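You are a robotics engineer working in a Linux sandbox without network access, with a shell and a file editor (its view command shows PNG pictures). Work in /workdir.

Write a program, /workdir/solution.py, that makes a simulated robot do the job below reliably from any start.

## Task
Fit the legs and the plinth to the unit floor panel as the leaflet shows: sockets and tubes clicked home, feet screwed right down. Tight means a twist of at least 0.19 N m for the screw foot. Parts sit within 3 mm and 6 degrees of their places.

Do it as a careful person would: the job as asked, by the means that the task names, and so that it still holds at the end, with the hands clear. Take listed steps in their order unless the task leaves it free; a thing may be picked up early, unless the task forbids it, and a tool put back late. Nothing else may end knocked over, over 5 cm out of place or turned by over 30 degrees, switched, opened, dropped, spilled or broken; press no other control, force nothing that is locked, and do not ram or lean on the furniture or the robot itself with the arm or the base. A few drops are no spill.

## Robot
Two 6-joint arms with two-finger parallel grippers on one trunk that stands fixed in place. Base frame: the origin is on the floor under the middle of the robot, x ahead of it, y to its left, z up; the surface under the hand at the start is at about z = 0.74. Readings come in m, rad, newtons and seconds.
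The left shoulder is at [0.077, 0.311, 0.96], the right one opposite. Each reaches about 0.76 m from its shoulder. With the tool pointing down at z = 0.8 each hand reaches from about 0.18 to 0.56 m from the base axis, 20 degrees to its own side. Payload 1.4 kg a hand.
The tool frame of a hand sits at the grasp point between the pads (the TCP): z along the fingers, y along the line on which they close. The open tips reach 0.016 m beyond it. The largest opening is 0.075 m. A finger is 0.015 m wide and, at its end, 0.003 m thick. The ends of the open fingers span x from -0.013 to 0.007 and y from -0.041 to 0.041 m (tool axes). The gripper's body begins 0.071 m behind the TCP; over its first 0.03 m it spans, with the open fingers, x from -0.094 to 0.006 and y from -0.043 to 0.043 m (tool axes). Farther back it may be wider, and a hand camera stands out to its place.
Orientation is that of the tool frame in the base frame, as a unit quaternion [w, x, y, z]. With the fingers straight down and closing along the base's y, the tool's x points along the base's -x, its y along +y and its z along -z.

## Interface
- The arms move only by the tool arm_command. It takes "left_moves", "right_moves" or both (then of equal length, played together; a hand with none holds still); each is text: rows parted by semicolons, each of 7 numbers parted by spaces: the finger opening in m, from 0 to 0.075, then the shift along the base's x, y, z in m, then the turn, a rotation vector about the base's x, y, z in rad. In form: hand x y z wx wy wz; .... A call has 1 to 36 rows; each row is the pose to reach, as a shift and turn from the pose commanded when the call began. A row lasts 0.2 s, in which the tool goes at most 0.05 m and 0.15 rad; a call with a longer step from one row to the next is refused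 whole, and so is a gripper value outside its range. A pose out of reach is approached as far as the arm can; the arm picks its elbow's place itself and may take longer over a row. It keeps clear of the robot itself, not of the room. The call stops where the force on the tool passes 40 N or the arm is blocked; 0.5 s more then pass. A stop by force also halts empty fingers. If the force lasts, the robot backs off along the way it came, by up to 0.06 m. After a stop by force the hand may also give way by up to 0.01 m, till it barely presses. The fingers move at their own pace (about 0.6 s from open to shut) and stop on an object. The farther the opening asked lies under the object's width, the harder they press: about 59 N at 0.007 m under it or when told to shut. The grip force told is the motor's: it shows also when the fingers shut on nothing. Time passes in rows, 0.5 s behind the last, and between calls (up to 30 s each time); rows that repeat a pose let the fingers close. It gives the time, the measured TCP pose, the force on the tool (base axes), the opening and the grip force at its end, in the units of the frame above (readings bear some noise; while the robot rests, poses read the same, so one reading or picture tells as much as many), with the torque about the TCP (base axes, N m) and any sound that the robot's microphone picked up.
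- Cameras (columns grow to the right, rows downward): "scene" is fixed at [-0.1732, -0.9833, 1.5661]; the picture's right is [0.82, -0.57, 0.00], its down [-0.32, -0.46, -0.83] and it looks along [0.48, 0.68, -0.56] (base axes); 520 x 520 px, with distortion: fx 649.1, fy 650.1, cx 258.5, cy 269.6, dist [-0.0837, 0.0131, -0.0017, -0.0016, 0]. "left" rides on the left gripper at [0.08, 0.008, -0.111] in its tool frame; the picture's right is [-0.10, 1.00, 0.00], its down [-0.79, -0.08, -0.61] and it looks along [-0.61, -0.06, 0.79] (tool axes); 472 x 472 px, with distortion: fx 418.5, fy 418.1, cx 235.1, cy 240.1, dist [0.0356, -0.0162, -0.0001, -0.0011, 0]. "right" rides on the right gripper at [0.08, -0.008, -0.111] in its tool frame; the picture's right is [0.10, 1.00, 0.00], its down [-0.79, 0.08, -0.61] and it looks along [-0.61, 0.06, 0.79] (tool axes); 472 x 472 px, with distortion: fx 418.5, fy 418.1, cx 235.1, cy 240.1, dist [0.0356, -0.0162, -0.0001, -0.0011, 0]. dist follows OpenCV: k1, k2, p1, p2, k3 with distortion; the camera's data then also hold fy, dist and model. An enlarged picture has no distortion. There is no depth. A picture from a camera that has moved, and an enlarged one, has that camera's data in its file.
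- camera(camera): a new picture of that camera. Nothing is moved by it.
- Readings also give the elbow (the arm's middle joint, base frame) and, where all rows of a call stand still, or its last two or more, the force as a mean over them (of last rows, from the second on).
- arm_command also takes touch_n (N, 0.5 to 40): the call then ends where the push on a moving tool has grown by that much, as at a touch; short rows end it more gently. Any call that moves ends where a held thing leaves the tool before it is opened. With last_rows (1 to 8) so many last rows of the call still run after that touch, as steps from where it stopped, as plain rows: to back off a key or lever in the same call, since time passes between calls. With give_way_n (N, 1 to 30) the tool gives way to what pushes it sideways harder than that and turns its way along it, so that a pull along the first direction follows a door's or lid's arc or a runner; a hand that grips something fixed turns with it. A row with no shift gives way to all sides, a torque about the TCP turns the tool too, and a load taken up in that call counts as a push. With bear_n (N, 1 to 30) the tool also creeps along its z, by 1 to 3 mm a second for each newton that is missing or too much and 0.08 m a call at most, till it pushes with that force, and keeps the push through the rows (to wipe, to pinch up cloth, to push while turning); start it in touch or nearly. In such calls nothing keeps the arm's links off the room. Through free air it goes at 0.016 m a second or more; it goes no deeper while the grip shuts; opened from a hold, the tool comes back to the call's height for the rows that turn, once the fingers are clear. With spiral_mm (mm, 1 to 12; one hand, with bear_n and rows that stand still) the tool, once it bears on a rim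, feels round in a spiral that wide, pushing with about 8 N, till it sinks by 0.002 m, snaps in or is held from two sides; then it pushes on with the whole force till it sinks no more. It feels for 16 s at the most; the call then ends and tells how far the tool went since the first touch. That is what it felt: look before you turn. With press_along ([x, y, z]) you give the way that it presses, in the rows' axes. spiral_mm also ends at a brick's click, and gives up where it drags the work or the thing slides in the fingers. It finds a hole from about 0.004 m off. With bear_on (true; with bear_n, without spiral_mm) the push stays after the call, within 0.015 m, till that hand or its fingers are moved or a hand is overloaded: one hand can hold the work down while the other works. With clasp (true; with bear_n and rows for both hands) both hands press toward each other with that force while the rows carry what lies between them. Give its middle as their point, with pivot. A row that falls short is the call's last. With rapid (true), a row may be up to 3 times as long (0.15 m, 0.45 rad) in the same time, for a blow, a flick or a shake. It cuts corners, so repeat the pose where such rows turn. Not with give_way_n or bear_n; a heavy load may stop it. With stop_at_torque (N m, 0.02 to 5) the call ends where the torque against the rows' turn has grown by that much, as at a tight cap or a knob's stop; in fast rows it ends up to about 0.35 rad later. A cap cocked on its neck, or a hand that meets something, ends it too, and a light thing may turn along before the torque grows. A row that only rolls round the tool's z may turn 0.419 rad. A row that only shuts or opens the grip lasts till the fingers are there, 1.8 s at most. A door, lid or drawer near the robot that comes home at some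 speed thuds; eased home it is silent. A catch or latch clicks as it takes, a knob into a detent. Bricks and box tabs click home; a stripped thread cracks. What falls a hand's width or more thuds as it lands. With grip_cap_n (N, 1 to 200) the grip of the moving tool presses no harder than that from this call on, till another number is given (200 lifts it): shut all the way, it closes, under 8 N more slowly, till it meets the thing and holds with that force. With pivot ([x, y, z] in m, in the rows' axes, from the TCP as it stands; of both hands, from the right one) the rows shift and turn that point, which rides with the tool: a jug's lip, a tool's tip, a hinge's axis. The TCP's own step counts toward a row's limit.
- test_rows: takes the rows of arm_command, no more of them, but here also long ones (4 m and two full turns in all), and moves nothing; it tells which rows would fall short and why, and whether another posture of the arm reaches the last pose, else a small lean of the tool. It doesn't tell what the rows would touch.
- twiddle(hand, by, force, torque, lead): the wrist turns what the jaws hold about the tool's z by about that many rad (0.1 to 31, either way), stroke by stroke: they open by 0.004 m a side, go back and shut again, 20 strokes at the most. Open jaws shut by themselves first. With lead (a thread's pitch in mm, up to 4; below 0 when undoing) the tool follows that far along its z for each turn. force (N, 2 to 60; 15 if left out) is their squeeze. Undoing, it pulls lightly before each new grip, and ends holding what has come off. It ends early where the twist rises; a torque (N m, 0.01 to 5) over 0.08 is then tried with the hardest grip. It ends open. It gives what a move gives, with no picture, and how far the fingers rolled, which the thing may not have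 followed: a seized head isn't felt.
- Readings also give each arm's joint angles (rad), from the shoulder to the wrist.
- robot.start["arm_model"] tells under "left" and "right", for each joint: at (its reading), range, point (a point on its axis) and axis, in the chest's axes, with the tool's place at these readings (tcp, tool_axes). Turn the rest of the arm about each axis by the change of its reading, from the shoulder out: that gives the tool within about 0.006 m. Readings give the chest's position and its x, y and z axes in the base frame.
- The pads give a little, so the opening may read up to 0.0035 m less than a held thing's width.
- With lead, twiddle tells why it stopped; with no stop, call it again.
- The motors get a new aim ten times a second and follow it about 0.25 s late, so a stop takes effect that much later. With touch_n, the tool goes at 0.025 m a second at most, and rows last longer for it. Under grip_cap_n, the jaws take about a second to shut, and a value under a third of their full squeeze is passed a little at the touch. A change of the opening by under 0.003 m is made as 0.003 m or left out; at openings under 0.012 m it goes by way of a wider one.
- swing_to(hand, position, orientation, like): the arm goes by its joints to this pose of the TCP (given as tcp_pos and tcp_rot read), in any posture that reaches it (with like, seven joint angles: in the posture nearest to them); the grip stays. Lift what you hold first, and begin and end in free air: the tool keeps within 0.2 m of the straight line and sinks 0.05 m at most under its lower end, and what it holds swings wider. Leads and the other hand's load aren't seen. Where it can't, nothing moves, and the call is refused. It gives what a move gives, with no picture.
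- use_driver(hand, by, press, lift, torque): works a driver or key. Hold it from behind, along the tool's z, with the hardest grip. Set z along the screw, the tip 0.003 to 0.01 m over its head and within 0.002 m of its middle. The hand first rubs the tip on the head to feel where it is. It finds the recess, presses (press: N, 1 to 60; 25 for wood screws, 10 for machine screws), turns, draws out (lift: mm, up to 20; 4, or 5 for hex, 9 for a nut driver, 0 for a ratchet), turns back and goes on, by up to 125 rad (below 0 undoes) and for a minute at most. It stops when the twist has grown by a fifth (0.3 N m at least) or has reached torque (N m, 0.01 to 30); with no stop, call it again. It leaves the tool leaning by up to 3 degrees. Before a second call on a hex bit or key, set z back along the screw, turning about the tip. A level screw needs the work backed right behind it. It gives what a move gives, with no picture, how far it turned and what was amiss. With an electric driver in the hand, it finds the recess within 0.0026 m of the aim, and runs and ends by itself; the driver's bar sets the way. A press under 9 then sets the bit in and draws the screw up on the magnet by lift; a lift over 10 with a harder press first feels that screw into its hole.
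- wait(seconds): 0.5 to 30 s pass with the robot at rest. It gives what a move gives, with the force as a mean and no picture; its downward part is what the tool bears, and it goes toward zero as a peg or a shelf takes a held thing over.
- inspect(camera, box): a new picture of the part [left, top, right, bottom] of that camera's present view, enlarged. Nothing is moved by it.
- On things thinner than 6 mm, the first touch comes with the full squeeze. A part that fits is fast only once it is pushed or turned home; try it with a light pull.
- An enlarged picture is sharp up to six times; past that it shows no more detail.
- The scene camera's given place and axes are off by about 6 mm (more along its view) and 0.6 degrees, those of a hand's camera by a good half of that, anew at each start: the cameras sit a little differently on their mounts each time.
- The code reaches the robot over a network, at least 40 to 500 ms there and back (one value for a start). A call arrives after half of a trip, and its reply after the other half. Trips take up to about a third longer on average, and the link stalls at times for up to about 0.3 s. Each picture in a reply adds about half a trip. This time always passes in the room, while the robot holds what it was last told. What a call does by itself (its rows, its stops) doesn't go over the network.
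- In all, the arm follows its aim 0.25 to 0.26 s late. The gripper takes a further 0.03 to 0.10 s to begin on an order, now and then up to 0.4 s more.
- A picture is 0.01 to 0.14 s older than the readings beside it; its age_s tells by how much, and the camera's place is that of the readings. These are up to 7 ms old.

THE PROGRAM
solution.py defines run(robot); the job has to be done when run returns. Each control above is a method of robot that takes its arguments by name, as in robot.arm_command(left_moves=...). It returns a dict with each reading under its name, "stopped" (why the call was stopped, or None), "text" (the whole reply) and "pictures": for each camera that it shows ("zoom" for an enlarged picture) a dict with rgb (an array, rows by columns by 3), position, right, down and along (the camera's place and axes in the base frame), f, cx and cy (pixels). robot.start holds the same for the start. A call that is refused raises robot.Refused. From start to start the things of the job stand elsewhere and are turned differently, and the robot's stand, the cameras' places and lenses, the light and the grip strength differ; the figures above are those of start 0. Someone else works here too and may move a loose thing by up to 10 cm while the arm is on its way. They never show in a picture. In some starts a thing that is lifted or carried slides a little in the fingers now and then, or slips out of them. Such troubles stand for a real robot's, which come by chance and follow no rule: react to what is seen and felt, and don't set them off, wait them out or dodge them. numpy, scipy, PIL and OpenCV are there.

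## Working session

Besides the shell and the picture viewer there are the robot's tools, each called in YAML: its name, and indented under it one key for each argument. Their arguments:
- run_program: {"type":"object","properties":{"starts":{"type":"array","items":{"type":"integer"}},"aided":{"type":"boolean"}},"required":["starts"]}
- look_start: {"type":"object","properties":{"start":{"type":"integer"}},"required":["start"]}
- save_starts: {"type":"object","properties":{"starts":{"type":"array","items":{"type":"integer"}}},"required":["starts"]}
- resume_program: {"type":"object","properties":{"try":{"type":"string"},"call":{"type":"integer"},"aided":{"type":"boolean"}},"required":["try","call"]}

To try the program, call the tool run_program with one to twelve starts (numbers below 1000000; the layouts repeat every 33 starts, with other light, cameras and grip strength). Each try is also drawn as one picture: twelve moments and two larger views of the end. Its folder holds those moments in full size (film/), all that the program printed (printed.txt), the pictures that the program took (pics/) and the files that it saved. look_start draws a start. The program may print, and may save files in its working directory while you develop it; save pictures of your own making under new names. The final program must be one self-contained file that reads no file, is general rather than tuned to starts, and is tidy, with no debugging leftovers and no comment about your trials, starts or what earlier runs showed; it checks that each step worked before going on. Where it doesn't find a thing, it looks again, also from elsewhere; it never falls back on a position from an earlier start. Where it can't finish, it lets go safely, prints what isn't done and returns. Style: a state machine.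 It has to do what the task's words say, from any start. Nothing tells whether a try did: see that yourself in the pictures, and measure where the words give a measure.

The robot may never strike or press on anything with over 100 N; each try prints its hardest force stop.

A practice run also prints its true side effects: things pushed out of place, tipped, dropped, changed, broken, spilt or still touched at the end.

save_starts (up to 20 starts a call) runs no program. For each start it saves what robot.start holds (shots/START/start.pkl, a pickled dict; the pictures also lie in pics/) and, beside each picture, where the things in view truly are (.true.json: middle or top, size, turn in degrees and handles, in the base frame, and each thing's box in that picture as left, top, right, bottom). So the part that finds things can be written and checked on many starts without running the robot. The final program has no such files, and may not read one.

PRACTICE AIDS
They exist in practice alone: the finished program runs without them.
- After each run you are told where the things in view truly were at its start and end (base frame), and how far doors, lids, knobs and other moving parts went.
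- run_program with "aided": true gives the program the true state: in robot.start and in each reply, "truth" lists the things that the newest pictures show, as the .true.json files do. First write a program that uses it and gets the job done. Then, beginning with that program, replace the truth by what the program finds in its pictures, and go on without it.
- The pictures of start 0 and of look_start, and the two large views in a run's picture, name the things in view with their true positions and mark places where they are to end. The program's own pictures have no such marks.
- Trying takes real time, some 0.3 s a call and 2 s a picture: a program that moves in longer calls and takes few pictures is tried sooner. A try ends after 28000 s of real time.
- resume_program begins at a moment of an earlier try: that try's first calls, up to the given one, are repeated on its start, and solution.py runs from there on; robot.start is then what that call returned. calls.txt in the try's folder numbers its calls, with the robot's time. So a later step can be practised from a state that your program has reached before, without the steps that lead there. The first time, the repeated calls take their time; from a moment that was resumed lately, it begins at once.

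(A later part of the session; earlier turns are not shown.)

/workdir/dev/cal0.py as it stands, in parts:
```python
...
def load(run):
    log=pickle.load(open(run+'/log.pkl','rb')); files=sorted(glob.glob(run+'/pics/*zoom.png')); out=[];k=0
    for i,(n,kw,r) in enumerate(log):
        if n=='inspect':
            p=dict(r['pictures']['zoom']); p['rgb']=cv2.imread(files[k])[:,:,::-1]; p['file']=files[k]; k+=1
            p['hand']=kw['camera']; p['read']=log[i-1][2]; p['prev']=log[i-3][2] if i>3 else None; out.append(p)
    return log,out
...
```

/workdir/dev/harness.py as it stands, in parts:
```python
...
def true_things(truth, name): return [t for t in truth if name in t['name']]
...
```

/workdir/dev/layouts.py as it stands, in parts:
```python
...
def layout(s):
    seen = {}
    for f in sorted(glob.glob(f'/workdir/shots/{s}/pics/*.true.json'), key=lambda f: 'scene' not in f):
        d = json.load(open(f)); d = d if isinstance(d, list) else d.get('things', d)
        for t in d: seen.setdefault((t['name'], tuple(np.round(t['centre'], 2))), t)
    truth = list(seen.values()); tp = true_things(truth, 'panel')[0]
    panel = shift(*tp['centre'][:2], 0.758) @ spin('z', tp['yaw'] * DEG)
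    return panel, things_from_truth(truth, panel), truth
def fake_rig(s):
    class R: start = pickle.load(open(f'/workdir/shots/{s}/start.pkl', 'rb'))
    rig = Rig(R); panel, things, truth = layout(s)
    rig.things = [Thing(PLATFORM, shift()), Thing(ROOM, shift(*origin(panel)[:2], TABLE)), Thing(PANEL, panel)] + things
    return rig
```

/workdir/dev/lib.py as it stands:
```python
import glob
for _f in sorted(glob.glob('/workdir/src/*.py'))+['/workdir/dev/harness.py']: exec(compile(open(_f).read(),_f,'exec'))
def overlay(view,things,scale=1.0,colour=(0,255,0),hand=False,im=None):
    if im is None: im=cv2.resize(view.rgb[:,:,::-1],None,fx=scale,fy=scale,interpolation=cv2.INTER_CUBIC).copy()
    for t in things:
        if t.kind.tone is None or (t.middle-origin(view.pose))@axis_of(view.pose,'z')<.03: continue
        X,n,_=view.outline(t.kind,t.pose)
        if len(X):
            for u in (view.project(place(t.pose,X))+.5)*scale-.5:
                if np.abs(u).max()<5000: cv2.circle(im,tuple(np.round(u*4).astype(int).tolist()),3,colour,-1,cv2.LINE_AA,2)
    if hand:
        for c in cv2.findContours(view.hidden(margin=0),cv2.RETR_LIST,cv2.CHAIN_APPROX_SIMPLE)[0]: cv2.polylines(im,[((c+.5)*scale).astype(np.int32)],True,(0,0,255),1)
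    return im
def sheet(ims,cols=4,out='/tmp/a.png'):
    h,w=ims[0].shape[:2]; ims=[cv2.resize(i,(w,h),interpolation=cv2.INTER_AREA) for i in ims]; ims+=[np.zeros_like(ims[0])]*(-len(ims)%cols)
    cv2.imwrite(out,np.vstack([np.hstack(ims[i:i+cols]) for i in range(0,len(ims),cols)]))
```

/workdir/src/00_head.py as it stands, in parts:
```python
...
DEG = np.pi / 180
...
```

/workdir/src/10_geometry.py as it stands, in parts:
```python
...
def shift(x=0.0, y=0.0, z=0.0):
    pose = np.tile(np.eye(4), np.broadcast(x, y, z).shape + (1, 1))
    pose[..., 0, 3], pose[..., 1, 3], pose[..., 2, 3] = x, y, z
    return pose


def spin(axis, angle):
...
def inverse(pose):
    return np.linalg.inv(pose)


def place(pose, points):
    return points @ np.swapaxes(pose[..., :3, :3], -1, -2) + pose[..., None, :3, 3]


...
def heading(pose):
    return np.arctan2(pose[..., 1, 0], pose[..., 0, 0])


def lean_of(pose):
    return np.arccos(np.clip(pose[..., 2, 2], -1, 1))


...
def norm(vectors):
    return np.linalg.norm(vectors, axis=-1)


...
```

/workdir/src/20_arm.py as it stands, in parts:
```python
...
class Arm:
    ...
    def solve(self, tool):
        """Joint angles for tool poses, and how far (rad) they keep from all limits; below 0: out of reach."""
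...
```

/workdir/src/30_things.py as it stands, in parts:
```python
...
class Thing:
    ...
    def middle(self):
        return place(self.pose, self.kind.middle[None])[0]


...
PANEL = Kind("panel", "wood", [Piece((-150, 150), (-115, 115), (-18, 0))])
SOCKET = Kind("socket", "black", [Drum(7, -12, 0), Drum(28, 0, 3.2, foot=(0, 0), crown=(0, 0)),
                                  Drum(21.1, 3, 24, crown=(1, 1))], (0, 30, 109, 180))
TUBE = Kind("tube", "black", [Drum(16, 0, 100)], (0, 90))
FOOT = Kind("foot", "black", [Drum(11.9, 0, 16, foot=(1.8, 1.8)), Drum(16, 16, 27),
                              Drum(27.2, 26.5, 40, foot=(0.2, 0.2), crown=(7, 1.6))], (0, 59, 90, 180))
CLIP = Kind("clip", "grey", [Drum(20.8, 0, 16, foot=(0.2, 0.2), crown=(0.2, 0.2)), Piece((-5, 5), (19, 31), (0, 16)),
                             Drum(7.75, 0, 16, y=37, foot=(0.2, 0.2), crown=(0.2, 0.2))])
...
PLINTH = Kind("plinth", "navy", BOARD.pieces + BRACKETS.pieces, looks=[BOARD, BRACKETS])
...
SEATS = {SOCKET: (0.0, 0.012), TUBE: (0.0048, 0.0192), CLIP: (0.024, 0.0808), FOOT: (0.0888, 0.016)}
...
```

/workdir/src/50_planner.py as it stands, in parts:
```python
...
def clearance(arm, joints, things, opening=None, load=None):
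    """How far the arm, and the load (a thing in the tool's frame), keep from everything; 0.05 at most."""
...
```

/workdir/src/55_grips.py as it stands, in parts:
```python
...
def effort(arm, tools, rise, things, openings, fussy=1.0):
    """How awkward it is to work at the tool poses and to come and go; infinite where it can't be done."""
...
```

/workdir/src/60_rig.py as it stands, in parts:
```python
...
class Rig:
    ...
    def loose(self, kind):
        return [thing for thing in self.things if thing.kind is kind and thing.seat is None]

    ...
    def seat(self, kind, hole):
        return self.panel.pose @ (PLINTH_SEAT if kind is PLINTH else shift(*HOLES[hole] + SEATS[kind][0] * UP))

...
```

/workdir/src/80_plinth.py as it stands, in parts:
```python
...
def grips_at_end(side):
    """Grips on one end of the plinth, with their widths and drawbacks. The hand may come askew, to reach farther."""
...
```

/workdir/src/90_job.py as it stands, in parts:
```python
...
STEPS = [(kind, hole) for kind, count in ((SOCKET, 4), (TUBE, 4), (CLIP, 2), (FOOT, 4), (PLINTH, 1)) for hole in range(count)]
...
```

View /tmp/a.png

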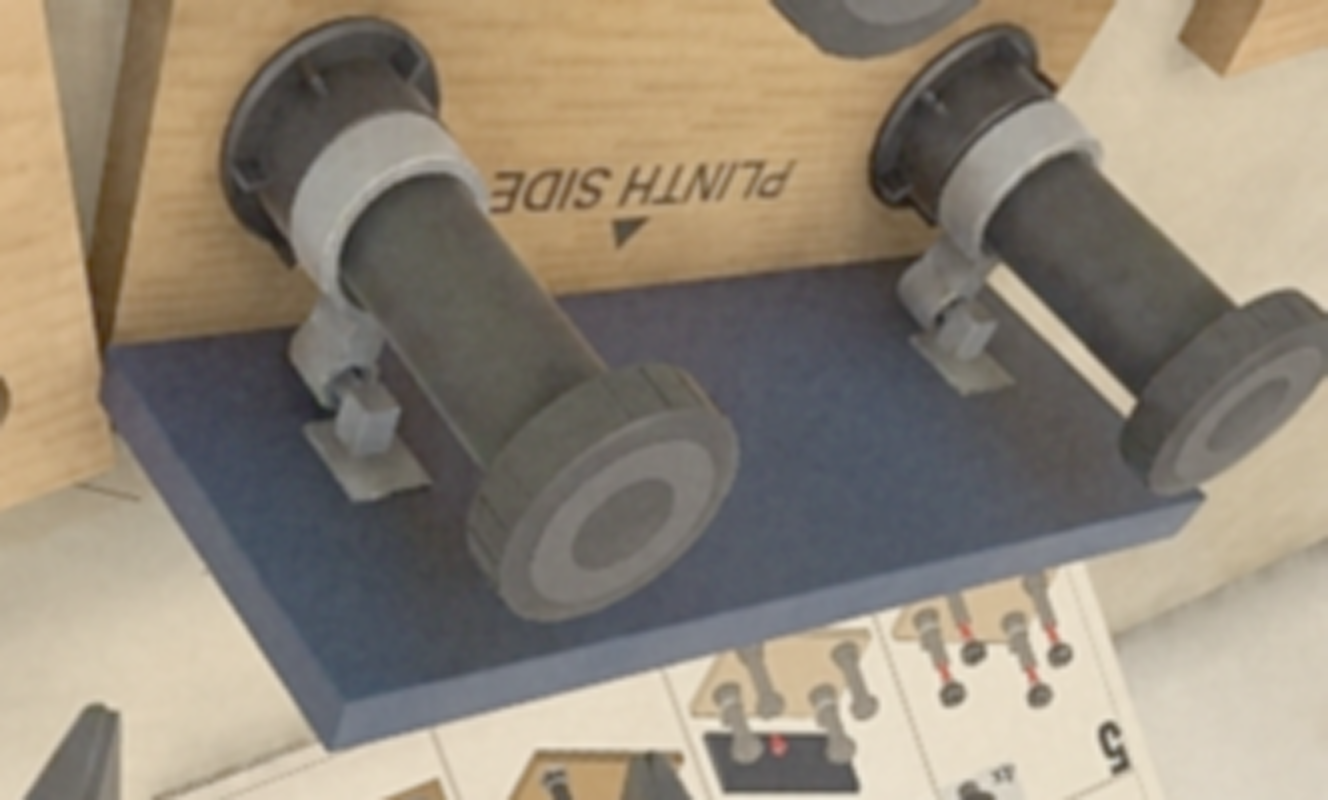

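```bash
cd /workdir
cat dev/layouts.py; cat /tmp/q.py; cat /tmp/p.py; cp /tmp/q.py dev/q.py; cp /tmp/p.py dev/p.py
```

```text
import json
def layout(s):
    seen = {}
    for f in sorted(glob.glob(f'/workdir/shots/{s}/pics/*.true.json'), key=lambda f: 'scene' not in f):
        d = json.load(open(f)); d = d if isinstance(d, list) else d.get('things', d)
        for t in d: seen.setdefault((t['name'], tuple(np.round(t['centre'], 2))), t)
    truth = list(seen.values()); tp = true_things(truth, 'panel')[0]
    panel = shift(*tp['centre'][:2], 0.758) @ spin('z', tp['yaw'] * DEG)
    return panel, things_from_truth(truth, panel), truth
def fake_rig(s):
    class R: start = pickle.load(open(f'/workdir/shots/{s}/start.pkl', 'rb'))
    rig = Rig(R); panel, things, truth = layout(s)
    rig.things = [Thing(PLATFORM, shift()), Thing(ROOM, shift(*origin(panel)[:2], TABLE)), Thing(PANEL, panel)] + things
    return rig
exec(open('/workdir/dev/lib.py').read()); exec(open('/workdir/dev/layouts.py').read())
def desc(c):
    return ' | '.join(f"{a.name} h{g[2,3]:.3f} t{lean_of(g@spin('x',np.pi))/DEG:.0f} m{np.degrees(np.arcsin(abs(g[0,1]))):.0f}" for a,g in c.grips.items())+f' cost {c.cost:.1f} z{c.way[0,2,3]:.2f}'
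for s in (map(int,sys.argv[1:]) if sys.argv[1:] else range(33)):
    rig=fake_rig(s); rig.panel=[t for t in rig.things if t.kind is PANEL][0]
    pl=rig.loose(PLINTH)[0]; t0=time.time()
    rig.things=[t for t in rig.things if t.kind not in SEATS]+[Thing(k,rig.seat(k,h)) for k,h in STEPS[:-1]]
    try:
        c=plan_carry(rig,pl); o=desc(c)
        if not c.final: pl.pose=c.goal; o+=f' REST {origin(inverse(rig.panel.pose)@c.goal).round(2)} => '+desc(plan_carry(rig,pl))
    except Setback: o='FAIL'
    print(s,o,f'{time.time()-t0:.1f}s')
exec(open('/workdir/dev/lib.py').read()); exec(open('/workdir/dev/layouts.py').read())
rng=np.random.default_rng(0)
for s in map(int,sys.argv[1:]):
    rig=fake_rig(s); panel=rig.things[2].pose; out=[]; t0=time.process_time()
    for t in rig.things:
        if t.kind is TUBE and lean_of(t.pose)>1 and rng.random()<.5: t.pose=t.pose@shift(z=.1)@spin('x',np.pi)
    for kind in (SOCKET,TUBE,CLIP,FOOT):
        for h in range(2 if kind is CLIP else 4):
            seat=panel@shift(*HOLES[h])@shift(z=SEATS[kind][0]); o=kind.name[0].upper()
            for k in range(5):
                parts=[t for t in rig.things if t.kind is kind and not hasattr(t,'done')]
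                if not parts: o+='-'; break
                try: m=plan_move(rig.arms,parts,seat,panel,rig.things)
                except Setback: o+='FAIL'; break
                o+=f'{m.arm.name[0]}{lean_of(m.part.pose@m.grip@spin("x",np.pi))/DEG:.0f}'; m.part.pose=m.end.pose
                if m.final: m.part.done=1; o+=f'>{lean_of(m.grip@spin("x",np.pi))/DEG:.0f}'; break
            out.append(o)
    print(s,f'{time.process_time()-t0:.0f}s',' '.join(out),flush=True)
```

```bash
cd /workdir && python3 - <<'P'
import cv2,numpy as np
ims=[]
for s in (12,15,31,24,27,4,19,22,23,29,32,11):
    im=cv2.imread(f'shots/{s}/pics/000_scene.png')[60:420,100:520].copy(); cv2.putText(im,str(s),(5,25),0,.9,(0,0,255),2); ims.append(im)
cv2.imwrite('/tmp/a.png',np.vstack([np.hstack(ims[i:i+4]) for i in range(0,12,4)]))
P
```

```text
(no output)
```

View /tmp/a.png

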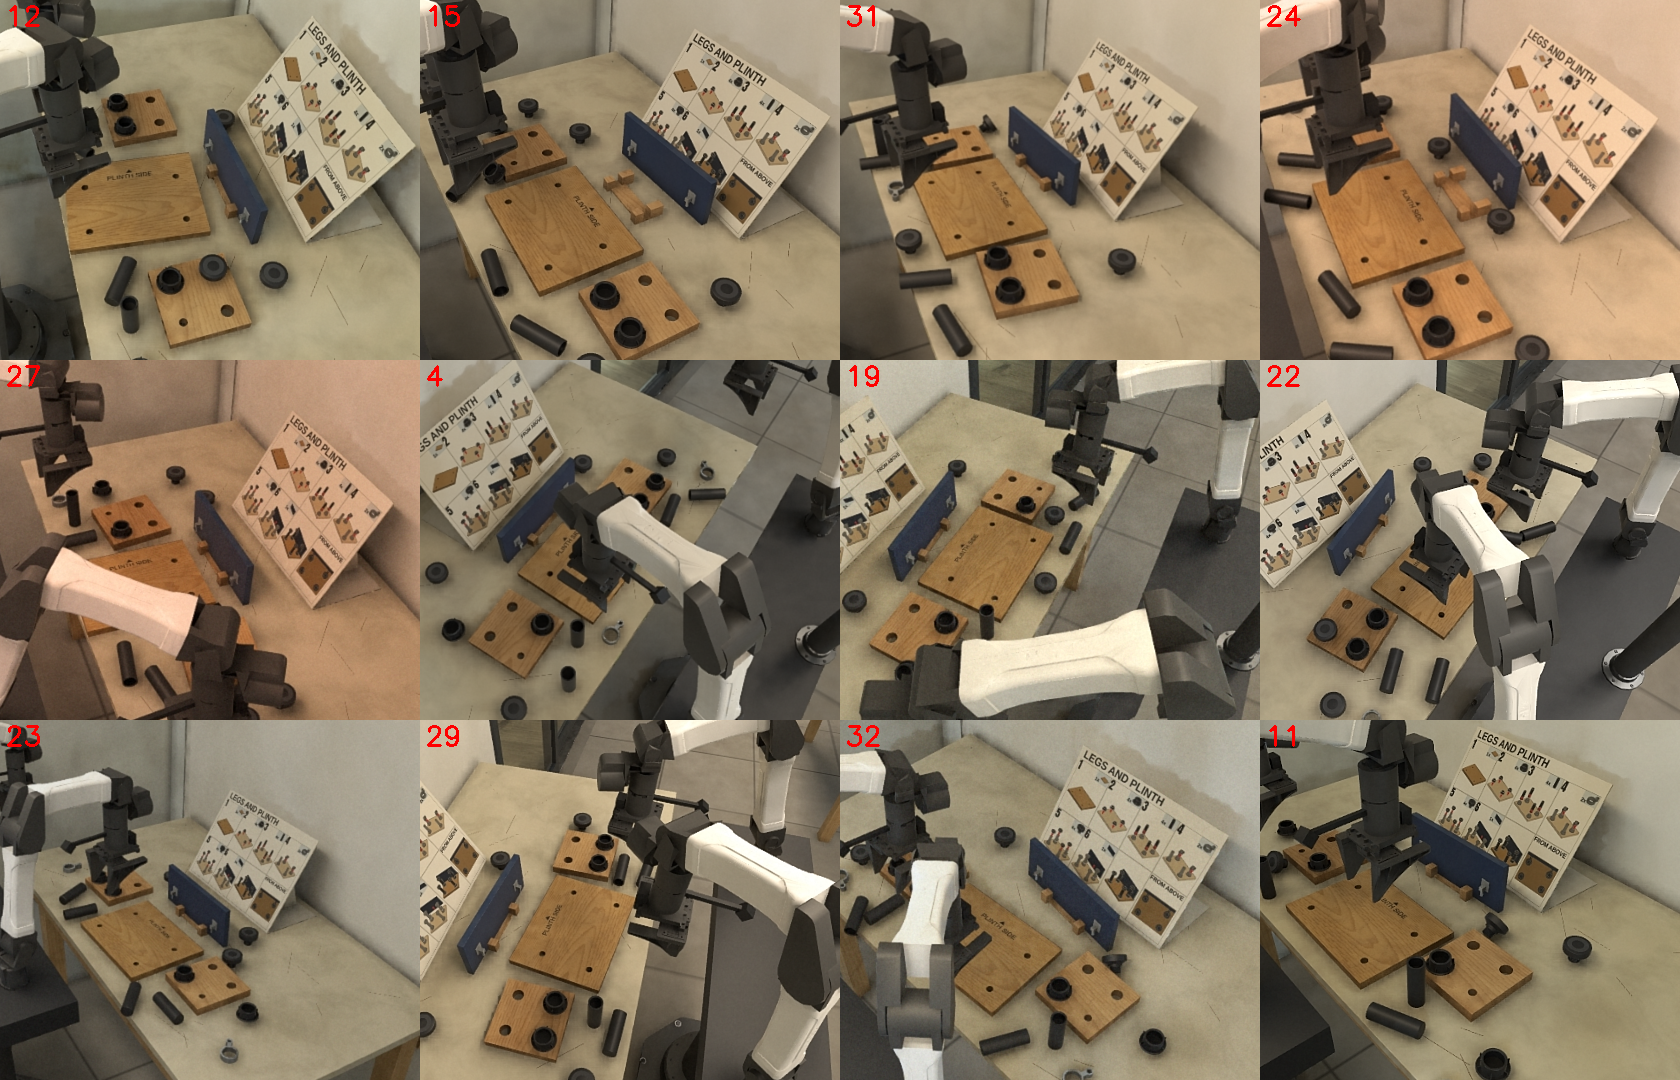

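```bash
cd /workdir && sed -i 's/m.end.pose/m.goal/' dev/p.py && (python3 dev/p.py $(seq 0 16) > /tmp/p1.txt & python3 dev/p.py $(seq 17 32) > /tmp/p2.txt; wait) ; cat /tmp/p1.txt /tmp/p2.txt
```

```text
Still running in the background as job /tmp/bash_jobs.1000/343eff3123e5 (pid 6147).
```

```bash
cd /workdir && python3 - <<'P'
exec(open('/workdir/dev/lib.py').read()); exec(open('/workdir/dev/layouts.py').read())
for s in range(33):
    panel,things,truth=layout(s)
    o=[]
    for t in things:
        if t.kind in (FOOT,SOCKET,TUBE,CLIP):
            r=min(norm(t.middle[:2]-(0.06,y)) for y in (.3,-.3))
            if r>.6 or (15<lean_of(t.pose)/DEG<80) : o.append(f'{t.kind.name[0]}({t.middle[0]:.2f},{t.middle[1]:.2f},{t.middle[2]:.3f}) r{r:.2f} t{lean_of(t.pose)/DEG:.0f}')
    pl=[t for t in things if t.kind is PLINTH][0]
    print(s,f'panel {panel[0,3]:.2f},{panel[1,3]:.2f},{heading(panel)/DEG:.0f} pl {pl.middle[0]:.2f},{pl.middle[1]:.2f},{heading(pl.pose)/DEG:.0f} n{len(things)}|',' '.join(o))
P
```

```text
0 panel 0.50,-0.01,-88 pl 0.70,-0.01,-85 n15| 
1 panel 0.50,-0.10,-92 pl 0.68,-0.01,-81 n15| f(0.63,-0.51,0.760) r0.61 t0
2 panel 0.49,0.05,-90 pl 0.69,0.12,-89 n15| f(0.71,0.34,0.760) r0.65 t0 f(0.65,-0.19,0.760) r0.60 t0
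3 panel 0.42,-0.10,-93 pl 0.65,-0.04,-69 n15| f(0.67,-0.36,0.760) r0.62 t0
4 panel 0.51,0.04,-90 pl 0.66,0.03,-90 n15| f(0.78,0.31,0.760) r0.72 t0 f(0.69,-0.20,0.760) r0.64 t0
5 panel 0.40,-0.15,-90 pl 0.58,-0.17,-86 n15| 
6 panel 0.46,0.02,-90 pl 0.66,0.01,-97 n15| f(0.66,0.30,0.760) r0.60 t0
7 panel 0.45,0.00,-90 pl 0.64,-0.01,-95 n15| s(0.37,0.35,0.759) r0.32 t29
8 panel 0.51,-0.10,-89 pl 0.66,-0.10,-90 n15| c(0.69,0.25,0.748) r0.64 t0 f(0.74,0.11,0.760) r0.70 t0 s(0.48,-0.47,0.759) r0.46 t29
9 panel 0.46,-0.14,-89 pl 0.64,-0.13,-99 n15| s(0.38,-0.36,0.760) r0.33 t31 f(0.63,-0.49,0.760) r0.60 t0
10 panel 0.41,-0.04,-92 pl 0.65,-0.02,-106 n15| s(0.46,0.32,0.759) r0.40 t29 f(0.69,0.22,0.760) r0.63 t0 f(0.67,-0.23,0.760) r0.62 t0
11 panel 0.41,-0.16,-91 pl 0.65,-0.17,-90 n15| f(0.36,0.15,0.760) r0.34 t59 f(0.59,-0.36,0.760) r0.53 t59 f(0.62,0.07,0.760) r0.61 t0 f(0.66,-0.51,0.760) r0.64 t0
12 panel 0.46,-0.04,-6 pl 0.67,-0.07,-89 n15| f(0.74,0.13,0.760) r0.70 t0 f(0.68,-0.32,0.760) r0.62 t0
13 panel 0.45,-0.10,-90 pl 0.65,-0.10,-80 n15| 
14 panel 0.45,0.20,-90 pl 0.65,0.14,-96 n15| f(0.66,-0.09,0.760) r0.64 t0
15 panel 0.49,-0.10,-90 pl 0.76,-0.09,-86 n15| s(0.43,0.11,0.759) r0.41 t29 f(0.68,0.15,0.760) r0.63 t0 f(0.68,-0.42,0.760) r0.63 t0
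16 panel 0.45,-0.05,-90 pl 0.64,-0.09,-106 n15| f(0.68,-0.29,0.760) r0.62 t0 f(0.66,0.13,0.760) r0.63 t0
17 panel 0.45,-0.07,-88 pl 0.62,-0.14,-90 n15| 
18 panel 0.40,-0.15,-90 pl 0.59,-0.13,-81 n15| s(0.34,-0.51,0.759) r0.35 t29
19 panel 0.55,-0.05,-90 pl 0.71,-0.04,-85 n15| s(0.54,0.31,0.759) r0.48 t30 f(0.75,0.23,0.760) r0.69 t0 f(0.79,-0.30,0.760) r0.73 t0
20 panel 0.41,0.12,-92 pl 0.62,0.07,-94 n15| 
21 panel 0.42,-0.01,-87 pl 0.66,0.00,-78 n15| f(0.66,-0.22,0.760) r0.60 t0
22 panel 0.43,-0.04,-92 pl 0.66,-0.03,-82 n15| s(0.38,-0.38,0.759) r0.33 t29 f(0.68,-0.32,0.760) r0.62 t0
23 panel 0.47,-0.15,-87 pl 0.65,-0.14,-88 n15| f(0.70,0.08,0.760) r0.68 t0 f(0.73,-0.30,0.760) r0.67 t0
24 panel 0.40,0.05,-90 pl 0.65,0.12,-90 n15| 
25 panel 0.45,-0.10,-90 pl 0.63,-0.15,-73 n15| f(0.66,0.12,0.760) r0.63 t0 f(0.68,-0.45,0.760) r0.64 t0
26 panel 0.43,0.06,-90 pl 0.63,0.16,-107 n15| s(0.37,-0.20,0.759) r0.32 t29
27 panel 0.46,0.06,-2 pl 0.66,0.06,-90 n15| f(0.73,0.29,0.760) r0.67 t0 f(0.70,0.43,0.760) r0.65 t0
28 panel 0.42,-0.11,-96 pl 0.63,-0.08,-102 n15| s(0.41,0.26,0.759) r0.35 t29
29 panel 0.49,-0.05,-97 pl 0.68,-0.01,-96 n15| f(0.75,0.30,0.760) r0.69 t0 f(0.75,-0.22,0.760) r0.70 t0
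30 panel 0.40,-0.16,-93 pl 0.57,-0.12,-83 n15| f(0.54,0.20,0.760) r0.49 t59
31 panel 0.55,-0.11,-90 pl 0.74,-0.04,-84 n15| f(0.75,-0.41,0.760) r0.70 t0 f(0.70,0.21,0.760) r0.64 t59
32 panel 0.47,0.05,-86 pl 0.70,-0.01,-98 n15| f(0.65,-0.20,0.760) r0.60 t59 f(0.75,0.26,0.760) r0.69 t0
```

```bash
cd /workdir; cat /tmp/p1.txt /tmp/p2.txt; ps aux | grep p.py | head; free -m
```

```text
0 46s Sl15>15 Sr15>15 Sl0>0 Sr0>0 Tr40l20>20 Tr30r20>20 Tl40l0>0 Tl40r0>0 Cl25>25 Cr20>20 Fl25>25 Fr20>20 Fr30>30 Fl30>30
1 42s Sl25>25 Sr10>10 Sl5>5 Sr10>10 Tr30>30 Tl30r10>10 Tl40l10>10 Tr40r0>0 Cr30>30 Cl25r25>25 Fl30>30 Fr15>15 Fr30>30 F-
2 41s Sl10>10 Sr20>20 Sl0>0 Sr5>5 Tl0>0 Tr40r20>20 Tl40l0>0 Tr20r10>10 Cl25>25 Cr25>25 Fl20>20 Fr25>25 Fr30l10>10 Fl50r10>10
3 48s Sl10>10 Sr0>0 Sl0>0 S- Tr30r20>20 Tr40r0>0 Tl40l0>0 Tl30r0>0 Cl25>25 Cr5>5 Fl20>20 Fr25>25 Fl10>10 Fr35r0>0
4 60s Sl15>15 Sr20>20 Sr25>25 Sl30>30 Tl10>10 Tl10r20>20 Tr30l0>0 Tr30r0>0 Cl25>25 Cr25>25 Fl20>20 Fr25>25 Fr40l10>10 Fl64r50r10>10
5 48s Sr5>5 Sr0>0 Sl0>0 Sr5>5 Tr10>10 Tr40r0>0 Tl20r0>0 Tl40r0>0 Cr20>20 Cr5>5 Fr15>15 Fr20>20 Fl10>10 Fl30r15>15
6 41s Sl5>5 Sr10>10 Sl0>0 Sr0>0 Tl10>10 Tr40r10>10 Tl20l10>10 Tr40r0>0 Cl10>10 Cr25>25 Fl15>15 Fr15>15 Fr30>30 Fl30>30
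7 44s Sl5>5 Sr5>5 Sl24>5 S- Tl40l10>10 Tl30r10>10 Tl40l0>0 Tr40r0>0 Cl10>10 Cr0>0 Fl25>25 Fr15>15 Fr25>25 F-
8 69s Sl25>25 Sr10>10 Sl5>5 Sr24>5 Tl40l30>30 Tr40r10>10 Tl20r10>10 Tr0r40r0>0 Cl35>35 Cr20>20 Fl30>30 Fr20>20 Fr15>15 Fl55r5>5
9 49s Sr15>15 Sr26>5 Sl5>5 Sr15>15 Tr20>20 Tr30r10>10 Tr40r0>0 Tr40r0>0 Cl25>25 Cr25r5>5 Fr25>25 Fr30>30 Fl10>10 Fl10r15>15
10 79s Sl5>5 Sr0>0 Sr5>5 Sl14>15 Tr40l10>10 Tl40r0>0 Tl30l0>0 Tr0r40r0>0 Cl20>20 Cr5>5 Fl10>10 Fr15>15 Fr35l5>5 Fl40r5>5
11 78s Sr5>5 Sr0>0 Sl5>5 Sr15>15 Tr10>10 Tr0>0 Tr40r0>0 Tl0r40r0>0 Cr10>10 Cl0r25>25 Fr35>25 Fr40r5>5 Fl35l10>10 Fr21r19r0>0
12 57s Sr0>0 Sr25>25 Sl10>10 Sl20r15>15 Tr0>0 Tr40r30>30 Tl30r0>0 Tl20r20>20 Cr5>5 C- Fr10>10 Fr35>35 Fl64r50r5>5 F-
13 55s Sl15>15 Sr5>5 Sr0>0 S- Tl10>10 Tr30r0>0 Tr40r0>0 Tl10l30r0>0 Cr25>25 Cr25>25 Fr25>25 Fr15>15 Fl30>30 F-
14 47s Sl5>5 Sl10>10 Sl10>10 Sr10>10 Tl0>0 Tl10>10 Tl40l0>0 Tr40l10>10 Cl5>5 Cr30>30 Fl25>25 Fl25>25 Fr15l5>5 Fr40l5>5
15 47s Sl4>25 Sr10>10 Sl5>5 Sr0>0 Tl30r30>30 Tl40r10>10 Tr30l10>10 Tr40r0>0 Cr30>30 C- Fl30>30 Fr15>15 Fl40l10>10 Fr40r5>5
16 75s Sl10>10 Sr5>5 Sl0>0 Sr0>0 Tr20>20 Tl20r10>10 Tl40l0>0 Tl0l40r0>0 Cl25>25 Cr30>30 Fl15>15 Fr10>10 Fl35l5>5 Fr35r5>5
17 61s Sl10>10 Sr5>5 Sl0>0 Sr0>0 Tl40l10>10 Tr30r10>10 Tl30l0>0 Tl30r0>0 Cr5l25>25 C- Fl20>20 Fr15>15 Fr15>15 Fl25r5>5
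18 83s Sr5>5 Sr10>10 Sl0>0 Sr14>15 Tl40r10>10 Tr30r0>0 Tr30r0>0 Tl0l40r0>0 Cr20>20 Cl0r5>5 Fr20>20 Fr20>20 Fr20>20 F-
19 53s Sl25>25 Sr20>20 Sl25>5 Sr15>15 Tl30>30 Tr40r20>20 Tl40l10>10 Tr20r10>10 Cl20l30>30 C- Fl35>35 Fr25>25 Fl50l15>15 Fr64r45r10>10
20 76s Sl0>0 Sl10>10 Sl20>20 Sr10>10 Tl0>0 Tr30l10>10 Tr0r30l0>0 Tl20l40l0>0 Cl5>5 Cr5>5 Fl5>5 Fr20>20 Fr25l0>0 F-
21 77s Sl5>5 Sr5>5 Sl0>0 Sr0>0 Tl30>30 Tr40r10>10 Tl0l40l0>0 Tl0r50r0>0 Cl10>10 C- Fl20>20 Fr10>10 Fl25>25 Fr30>30
22 69s Sl5>5 Sr5>5 Sl5>5 Sr24>5 Tl30l10>10 Tr30r0>0 Tl40l0>0 Tr0r40r0>0 Cl20>20 C- Fl15>15 Fr10>10 Fl10>10 Fr35r5>5
23 76s Sr15>15 Sr20>20 Sl5>5 Sr25>25 Tr40r20>20 Tr30r10>10 Tr40r0>0 Tr40r0>0 Cr25>25 Cl0r25>25 Fr25>25 Fl10r15>15 Fl50l15>15 Fr64r40r5>5
24 87s Sl0>0 Sr5>5 Sr15>15 S- Tr30l0>0 Tr40r10>10 Tl0l40l0>0 Tr0r40r0>0 Cl5>5 Cr20>20 Fl10>10 Fr10>10 Fl20>20 Fr25>25
25 88s Sl15>15 Sr5>5 Sl0>0 Sr0>0 Tl40r20>20 Tr40r0>0 Tl0l40l0>0 Tr10r40r0>0 Cl25>25 Cr5>5 Fl20>20 Fr10>10 Fl35r10>10 Fr40r5>5
26 67s Sl5>5 Sr10>10 Sl0>0 Sr24>5 Tr30l10>10 Tl30r10>10 Tl40l0>0 Tl0r50r0>0 Cl5>5 Cr25>25 Fl10>10 Fr25>25 Fl10>10 Fr25>25
27 54s Sl0>0 Sl15>15 Sr5>5 S- Tl0>0 Tr40l20>20 Tl40l0>0 Tl30r30>30 Cl20>20 Cr20l25>25 Fr20>20 Fr20l25>25 Fl40l5>5 Fl45>45
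28 50s Sr15>15 Sr11>0 Sl0>0 Sl4>25 Tr40r10>10 Tl20r0>0 Tl40r0>0 Tr30r0>0 Cl25>25 Cr5>5 Fr20>20 Fr25>25 Fl10>10 Fl25r5>5
29 69s Sl20>20 Sr10>10 Sl5>5 Sr0>0 Tl20>20 Tl40r10>10 Tl40l0>0 TFAIL Cl25>25 C- Fl25>25 Fr15>15 Fl50l10>10 Fr64r50r5>5
30 42s Sr5>5 Sr0>0 Sl5>5 Sr10>10 Tr0>0 Tr30r0>0 Tl40l0>0 Tr30r0>0 Cr10>10 Cr25>25 Fr15>15 Fr20>20 Fl25>25 Fl29r10>10
31 58s Sr35>35 Sr20>20 Sl15>15 S- Tr40>40 Tr30r20>20 Tl40l0>0 Tr40r0>0 Cr35>35 Cr30>30 Fl40>40 Fl5r25>25 Fl44>15 Fr64r45r5>5
32 60s Sl5>5 Sr15>15 Sl0>0 Sr10>10 Tr20l10>10 Tr30r20>20 Tl40l0>0 Tl20r0>0 Cl20>20 Cr25>25 Fl15>15 Fr25>25 Fl50l5>5 Fr35r39>20
agent     6306  0.0  0.0   4320  2700 ?        S    08:37   0:00 grep p.py
               total        used        free      shared  buff/cache   available
Mem:            3984         361        3486          13         360        3623
Swap:              0           0           0
```

```bash
cd /workdir && cat > /tmp/q2.py <<'P'
exec(open('/workdir/dev/lib.py').read()); exec(open('/workdir/dev/layouts.py').read())
for s in map(int,sys.argv[1:]):
    rig=fake_rig(s); rig.panel=[t for t in rig.things if t.kind is PANEL][0]
    pl=rig.loose(PLINTH)[0]
    things=[t for t in rig.things if t.kind not in SEATS and t is not pl]+[Thing(k,rig.seat(k,h)) for k,h in STEPS[:-1]]
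    print('==',s)
    for arm,side in zip(rig.arms,(1,-1)):
        poses,spans,dr=grips_at_end(side); sk=np.round(np.sqrt(dr/5)/DEG); ti=np.round(lean_of(poses@spin('x',np.pi))/DEG); h=poses[:,2,3]
        for name,pose in (('start',pl.pose),('seat',rig.seat(PLINTH,0))):
            j,room=arm.solve(pose@poses); ok=room>0.03
            th=things+[Thing(PLINTH,pose)]
            g=clearance(arm,j,th,spans+0.014); e=effort(arm,pose@poses,0.0,th,spans+0.014,0)
            f=lambda m: sorted(set(sk[m].astype(int).tolist()))
            print(arm.name,name,'reach',f(ok),'clear',f(ok&(g>.001)),'effort',f(e<99), 'tilts',sorted(set(ti[e<99].astype(int).tolist())))
            if name=='start': e0=e
            else: print('    both',[(int(a),int(b),round(c,3)) for a,b,c in zip(sk[e+e0<99],ti[e+e0<99],h[e+e0<99].tolist())][:8])
P
python3 /tmp/q2.py 15 31 19 12 27
```

```text
== 15
right start reach [50, 55] clear [50, 55] effort [50, 55] tilts [70, 75, 80]
right seat reach [10, 15, 20, 25, 30, 35, 40, 45, 50, 55] clear [10, 15, 20, 25, 30, 35, 40] effort [10, 15, 20, 25, 30, 35, 40] tilts [40, 45, 50, 55, 60, 65, 70, 75, 80, 85]
    both []
left start reach [35, 40, 45, 50, 55] clear [35, 40, 45, 50, 55] effort [35, 40, 45, 50, 55] tilts [65, 70, 75, 80]
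left seat reach [0, 5, 10, 15, 20, 25, 30, 35, 40, 45, 50, 55] clear [0, 5, 10, 15, 20, 25, 30, 35, 40] effort [0, 5, 10, 15, 20, 25, 30, 35, 40] tilts [40, 45, 50, 55, 60, 65, 70, 75]
    both [(40, 75, 0.099)]
== 31
right start reach [40, 45, 50, 55] clear [50, 55] effort [50, 55] tilts [65, 70, 75]
right seat reach [20, 25, 30, 35, 40, 45, 50, 55] clear [20, 25, 30, 35, 40] effort [20, 25, 30, 35, 40] tilts [45, 50, 55, 60, 65, 70, 75]
    both []
left start reach [20, 25, 30, 35, 40, 45, 50, 55] clear [20, 25, 30, 35, 40, 45, 50, 55] effort [20, 25, 30, 35, 40, 45, 50, 55] tilts [55, 60, 65, 70, 75, 80]
left seat reach [5, 10, 15, 20, 25, 30, 35, 40, 45, 50, 55] clear [5, 10, 15, 20, 25, 30, 35, 40] effort [5, 10, 15, 20, 25, 30, 35, 40] tilts [45, 50, 55, 60, 65, 70, 75, 80, 85]
    both [(30, 65, 0.067), (35, 65, 0.067), (30, 65, 0.077), (35, 65, 0.077), (30, 70, 0.075), (35, 70, 0.075), (30, 65, 0.087), (35, 65, 0.087)]
== 19
right start reach [30, 35, 40, 45, 50, 55] clear [40, 45, 50, 55] effort [40, 45, 50, 55] tilts [55, 60, 65, 70]
right seat reach [15, 20, 25, 30, 35, 40, 45, 50, 55] clear [15, 20, 25, 30, 35, 40] effort [15, 20, 25, 30, 35, 40] tilts [40, 45, 50, 55, 60, 65, 70, 75]
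    both [(40, 70, 0.1)]
left start reach [15, 20, 25, 30, 35, 40, 45, 50, 55] clear [15, 20, 25, 30, 35, 40, 45, 50, 55] effort [15, 20, 25, 30, 35, 40, 45, 50, 55] tilts [45, 50, 55, 60, 65, 70, 75, 80]
left seat reach [5, 10, 15, 20, 25, 30, 35, 40, 45, 50, 55] clear [5, 10, 15, 20, 25, 30, 35, 40] effort [5, 10, 15, 20, 25, 30, 35, 40] tilts [45, 50, 55, 60, 65, 70, 75, 80, 85]
    both [(25, 60, 0.069), (30, 60, 0.069), (35, 60, 0.069), (25, 65, 0.067), (30, 65, 0.067), (35, 65, 0.067), (25, 60, 0.079), (30, 60, 0.079)]
== 12
right start reach [20, 25, 30, 35, 40, 45, 50, 55] clear [20, 25, 30, 35, 40, 45, 50, 55] effort [20, 25, 30, 35, 40, 45, 50, 55] tilts [40, 45, 50, 55, 60, 65, 70, 75, 80]
right seat reach [] clear [] effort [] tilts []
    both []
left start reach [10, 15, 20, 25, 30, 35, 40, 45, 50, 55] clear [10, 15, 20, 25, 30, 35, 40, 45, 50, 55] effort [10, 15, 20, 25, 30, 35, 40, 45, 50, 55] tilts [45, 50, 55, 60, 65, 70, 75, 80]
left seat reach [0, 5, 10, 15, 20, 25, 30, 35, 40, 45, 50, 55] clear [0, 5, 10, 15, 20, 25, 30, 35, 40] effort [0, 5, 10, 15, 20, 25, 30, 35, 40] tilts [40, 45, 50, 55, 60, 65]
    both [(35, 50, 0.107), (30, 55, 0.105), (35, 55, 0.105), (35, 60, 0.104), (35, 65, 0.102)]
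== 27
right start reach [5, 10, 15, 20, 25, 30, 35, 40, 45, 50, 55] clear [10, 15, 20, 25, 30, 35, 40, 45, 50, 55] effort [10, 15, 20, 25, 30, 35, 40, 45, 50, 55] tilts [40, 45, 50, 55, 60, 65, 70, 75, 80]
right seat reach [] clear [] effort [] tilts []
    both []
left start reach [15, 20, 25, 30, 35, 40, 45, 50, 55] clear [15, 20, 25, 30, 35, 40, 45, 50, 55] effort [15, 20, 25, 30, 35, 40, 45, 50, 55] tilts [40, 45, 50, 55, 60, 65, 70, 75, 80]
left seat reach [0, 5, 10, 15, 20, 25, 30, 35, 40, 45, 50, 55] clear [0, 5, 10, 15, 20, 25, 30, 35, 40] effort [0, 5, 10, 15, 20, 25, 30, 35, 40] tilts [40, 45, 50, 55]
    both [(30, 45, 0.084), (35, 45, 0.109), (40, 45, 0.109), (30, 50, 0.107), (35, 50, 0.107), (35, 55, 0.105)]
```

```bash
cd /workdir && python3 - <<'P'
exec(open('/workdir/dev/lib.py').read())
log=pickle.load(open('runs/030_start0/log.pkl','rb'))
P=None
for i,(n,kw,d) in enumerate(log):
    t=d.get('truth')
    if not t or i<48 and i>3: continue
    tp=true_things(t,'panel')
    if tp: P=shift(*tp[0]['centre'][:2],0.758)@spin('z',tp[0]['yaw']*DEG); y=tp[0]['yaw']
    if P is None: continue
    print(902+i,n,[(a['name'][-6:],(place(inverse(P),np.array([a['centre']]))[0]*1e3).round(0).tolist(),a['yaw']-y,a['tilt']) for a in t if 'plinth' in a['name']])
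P
grep -h "TRUE plinth clip" runs/*/trace.txt
```

```text
902 arm_command [('h clip', [-106.0, 59.0, 32.0], 5.0, 0), ('h clip', [103.0, 60.0, 32.0], 8.0, 0), ('plinth', [-66.0, 185.0, 47.0], 21.0, 0)]
903 inspect [('h clip', [-106.0, 59.0, 32.0], 5.0, 0), ('h clip', [103.0, 60.0, 32.0], 8.0, 0), ('plinth', [-66.0, 185.0, 47.0], 21.0, 0)]
904 arm_command [('h clip', [-106.0, 59.0, 32.0], 5.0, 0), ('h clip', [103.0, 60.0, 32.0], 8.0, 0), ('plinth', [-66.0, 185.0, 47.0], 21.0, 0)]
905 arm_command [('h clip', [-106.0, 59.0, 32.0], 5.0, 0), ('h clip', [103.0, 60.0, 32.0], 8.0, 0), ('plinth', [-66.0, 185.0, 47.0], 21.0, 0)]
950 inspect [('h clip', [-106.0, 59.0, 32.0], 5.0, 0), ('h clip', [103.0, 60.0, 32.0], 8.0, 0), ('plinth', [-66.0, 185.0, 47.0], 21.0, 0)]
951 arm_command [('h clip', [-106.0, 59.0, 32.0], 5.0, 0), ('h clip', [103.0, 60.0, 32.0], 8.0, 0), ('plinth', [-66.0, 185.0, 47.0], 21.0, 0)]
952 inspect [('h clip', [-106.0, 59.0, 32.0], 5.0, 0), ('h clip', [103.0, 60.0, 32.0], 8.0, 0), ('plinth', [-66.0, 185.0, 47.0], 21.0, 0)]
953 arm_command [('h clip', [-106.0, 59.0, 32.0], 5.0, 0), ('h clip', [103.0, 60.0, 32.0], 8.0, 0), ('plinth', [-66.0, 185.0, 47.0], 21.0, 0)]
954 arm_command [('h clip', [-106.0, 59.0, 32.0], 5.0, 0), ('h clip', [103.0, 60.0, 32.0], 8.0, 0), ('plinth', [-66.0, 185.0, 47.0], 21.0, 0)]
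955 inspect [('h clip', [-106.0, 59.0, 32.0], 5.0, 0), ('h clip', [103.0, 60.0, 32.0], 8.0, 0), ('plinth', [-66.0, 185.0, 47.0], 21.0, 0)]
956 arm_command [('h clip', [-106.0, 59.0, 32.0], 5.0, 0), ('h clip', [103.0, 60.0, 32.0], 8.0, 0), ('plinth', [-66.0, 185.0, 47.0], 21.0, 0)]
957 arm_command [('h clip', [-106.0, 59.0, 32.0], 5.0, 0), ('h clip', [103.0, 60.0, 32.0], 8.0, 0), ('plinth', [-66.0, 185.0, 47.0], 21.0, 0)]
958 inspect [('h clip', [-106.0, 59.0, 32.0], 5.0, 0), ('h clip', [103.0, 60.0, 32.0], 8.0, 0), ('plinth', [-66.0, 185.0, 47.0], 21.0, 0)]
959 arm_command [('h clip', [-106.0, 59.0, 32.0], 5.0, 0), ('h clip', [103.0, 60.0, 32.0], 8.0, 0), ('plinth', [-66.0, 185.0, 47.0], 21.0, 0)]
960 inspect [('h clip', [-106.0, 59.0, 32.0], 5.0, 0), ('h clip', [103.0, 60.0, 32.0], 8.0, 0), ('plinth', [-66.0, 185.0, 47.0], 21.0, 0)]
961 arm_command [('h clip', [-106.0, 59.0, 32.0], 5.0, 0), ('h clip', [103.0, 60.0, 32.0], 8.0, 0), ('plinth', [-66.0, 185.0, 47.0], 21.0, 0)]
962 arm_command [('h clip', [-106.0, 59.0, 32.0], 5.0, 0), ('h clip', [103.0, 60.0, 32.0], 8.0, 0), ('plinth', [-66.0, 185.0, 47.0], 21.0, 0)]
963 arm_command [('h clip', [-106.0, 59.0, 32.0], 5.0, 0), ('h clip', [103.0, 60.0, 32.0], 8.0, 0), ('plinth', [-66.0, 185.0, 47.0], 21.0, 0)]
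964 arm_command [('h clip', [-106.0, 59.0, 32.0], 5.0, 0), ('h clip', [103.0, 60.0, 32.0], 8.0, 0), ('plinth', [-66.0, 185.0, 47.0], 21.0, 0)]
965 arm_command [('h clip', [-106.0, 59.0, 32.0], 5.0, 0), ('h clip', [103.0, 60.0, 32.0], 8.0, 0), ('plinth', [-66.0, 185.0, 47.0], 21.0, 0)]
966 arm_command [('h clip', [-106.0, 59.0, 32.0], 5.0, 0), ('h clip', [103.0, 60.0, 32.0], 8.0, 0), ('plinth', [-66.0, 185.0, 47.0], 21.0, 0)]
967 arm_command [('h clip', [-106.0, 59.0, 32.0], 5.0, 0), ('h clip', [103.0, 60.0, 32.0], 8.0, 0), ('plinth', [-66.0, 185.0, 47.0], 21.0, 0)]
968 arm_command [('h clip', [-106.0, 59.0, 32.0], 5.0, 0), ('h clip', [103.0, 60.0, 32.0], 8.0, 0), ('plinth', [-66.0, 185.0, 47.0], 21.0, 0)]
969 arm_command [('h clip', [-106.0, 59.0, 32.0], 5.0, 0), ('h clip', [103.0, 60.0, 32.0], 8.0, 0), ('plinth', [-65.0, 185.0, 47.0], 21.0, 0)]
970 arm_command [('h clip', [-106.0, 59.0, 32.0], 5.0, 0), ('h clip', [103.0, 60.0, 32.0], 8.0, 0), ('plinth', [-58.0, 184.0, 60.0], 24.0, 7)]
971 arm_command [('h clip', [-106.0, 59.0, 32.0], 5.0, 0), ('h clip', [103.0, 60.0, 32.0], 8.0, 0), ('plinth', [-3.0, 103.0, 76.0], -1.0, 1)]
972 arm_command [('h clip', [-106.0, 59.0, 32.0], 5.0, 0), ('h clip', [103.0, 60.0, 32.0], 8.0, 0), ('plinth', [-2.0, 105.0, 79.0], 0.0, 1)]
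973 inspect [('h clip', [-106.0, 59.0, 32.0], 5.0, 0), ('h clip', [103.0, 60.0, 32.0], 8.0, 0), ('plinth', [-2.0, 105.0, 79.0], 0.0, 2)]
974 inspect [('h clip', [-106.0, 59.0, 32.0], 5.0, 0), ('h clip', [103.0, 60.0, 32.0], 8.0, 0), ('plinth', [-2.0, 105.0, 79.0], 0.0, 2)]
975 arm_command [('h clip', [-106.0, 59.0, 32.0], 6.0, 0), ('h clip', [103.0, 60.0, 32.0], 8.0, 0), ('plinth', [-6.0, 95.0, 78.0], 0.0, 1)]
976 arm_command [('h clip', [-107.0, 59.0, 32.0], 8.0, 0), ('h clip', [103.0, 59.0, 32.0], 9.0, 0), ('plinth', [-6.0, 92.0, 64.0], 0.0, 1)]
977 inspect [('h clip', [-107.0, 59.0, 32.0], 8.0, 0), ('h clip', [103.0, 59.0, 32.0], 9.0, 0), ('plinth', [-6.0, 92.0, 64.0], 0.0, 1)]
978 inspect [('h clip', [-107.0, 59.0, 32.0], 8.0, 0), ('h clip', [103.0, 59.0, 32.0], 9.0, 0), ('plinth', [-6.0, 92.0, 64.0], 0.0, 1)]
979 inspect [('h clip', [-107.0, 59.0, 32.0], 8.0, 0), ('h clip', [103.0, 59.0, 32.0], 9.0, 0), ('plinth', [-6.0, 92.0, 64.0], 0.0, 1)]
980 inspect [('h clip', [-107.0, 59.0, 32.0], 8.0, 0), ('h clip', [103.0, 59.0, 32.0], 9.0, 0), ('plinth', [-6.0, 92.0, 64.0], 0.0, 1)]
981 arm_command [('h clip', [-106.0, 59.0, 32.0], 5.0, 0), ('h clip', [104.0, 59.0, 32.0], 6.0, 0), ('plinth', [-4.0, 93.0, 65.0], 0.0, 2)]
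982 inspect [('h clip', [-106.0, 59.0, 32.0], 5.0, 0), ('h clip', [104.0, 59.0, 32.0], 6.0, 0), ('plinth', [-4.0, 93.0, 65.0], 0.0, 2)]
983 inspect [('h clip', [-106.0, 59.0, 32.0], 5.0, 0), ('h clip', [104.0, 59.0, 32.0], 6.0, 0), ('plinth', [-4.0, 93.0, 65.0], 0.0, 2)]
984 arm_command [('h clip', [-106.0, 59.0, 32.0], 4.0, 0), ('h clip', [104.0, 58.0, 32.0], 5.0, 0), ('plinth', [-2.0, 92.0, 66.0], 0.0, 2)]
985 inspect [('h clip', [-106.0, 59.0, 32.0], 4.0, 0), ('h clip', [104.0, 58.0, 32.0], 5.0, 0), ('plinth', [-2.0, 92.0, 66.0], 0.0, 2)]
986 inspect [('h clip', [-106.0, 59.0, 32.0], 4.0, 0), ('h clip', [104.0, 58.0, 32.0], 5.0, 0), ('plinth', [-2.0, 92.0, 66.0], 0.0, 2)]
987 arm_command [('h clip', [-103.0, 60.0, 32.0], -5.0, 3), ('h clip', [106.0, 58.0, 32.0], -4.0, 0), ('plinth', [4.0, 93.0, 63.0], 0.0, 2)]
988 arm_command [('h clip', [-103.0, 60.0, 33.0], -6.0, 4), ('h clip', [107.0, 59.0, 32.0], -6.0, 0), ('plinth', [4.0, 94.0, 62.0], 0.0, 2)]
989 arm_command [('h clip', [-103.0, 60.0, 33.0], -6.0, 4), ('h clip', [107.0, 59.0, 32.0], -6.0, 0), ('plinth', [4.0, 94.0, 62.0], 0.0, 2)]
990 arm_command [('h clip', [-103.0, 60.0, 33.0], -6.0, 4), ('h clip', [107.0, 59.0, 32.0], -6.0, 0), ('plinth', [4.0, 94.0, 62.0], 0.0, 2)]
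991 arm_command [('h clip', [-103.0, 60.0, 33.0], -6.0, 4), ('h clip', [107.0, 59.0, 32.0], -6.0, 0), ('plinth', [4.0, 94.0, 62.0], 0.0, 2)]
992 arm_command [('h clip', [-103.0, 60.0, 33.0], -6.0, 4), ('h clip', [107.0, 59.0, 32.0], -6.0, 0), ('plinth', [4.0, 94.0, 62.0], 0.0, 2)]
993 inspect [('h clip', [-103.0, 60.0, 33.0], -6.0, 4), ('h clip', [107.0, 59.0, 32.0], -6.0, 0), ('plinth', [4.0, 94.0, 62.0], 0.0, 2)]
994 inspect [('h clip', [-103.0, 60.0, 33.0], -6.0, 4), ('h clip', [107.0, 59.0, 32.0], -6.0, 0), ('plinth', [4.0, 94.0, 62.0], 0.0, 2)]
[515 877s]   TRUE plinth clip [ 0.  -0.3  0. ] yaw -1 tilt 0 panel [0.501, -0.015] -88.0000
[539 926s]   TRUE plinth clip [ 0.1 -0.6  0. ] yaw -1 tilt 0 panel [0.501, -0.015] -88.0000
```

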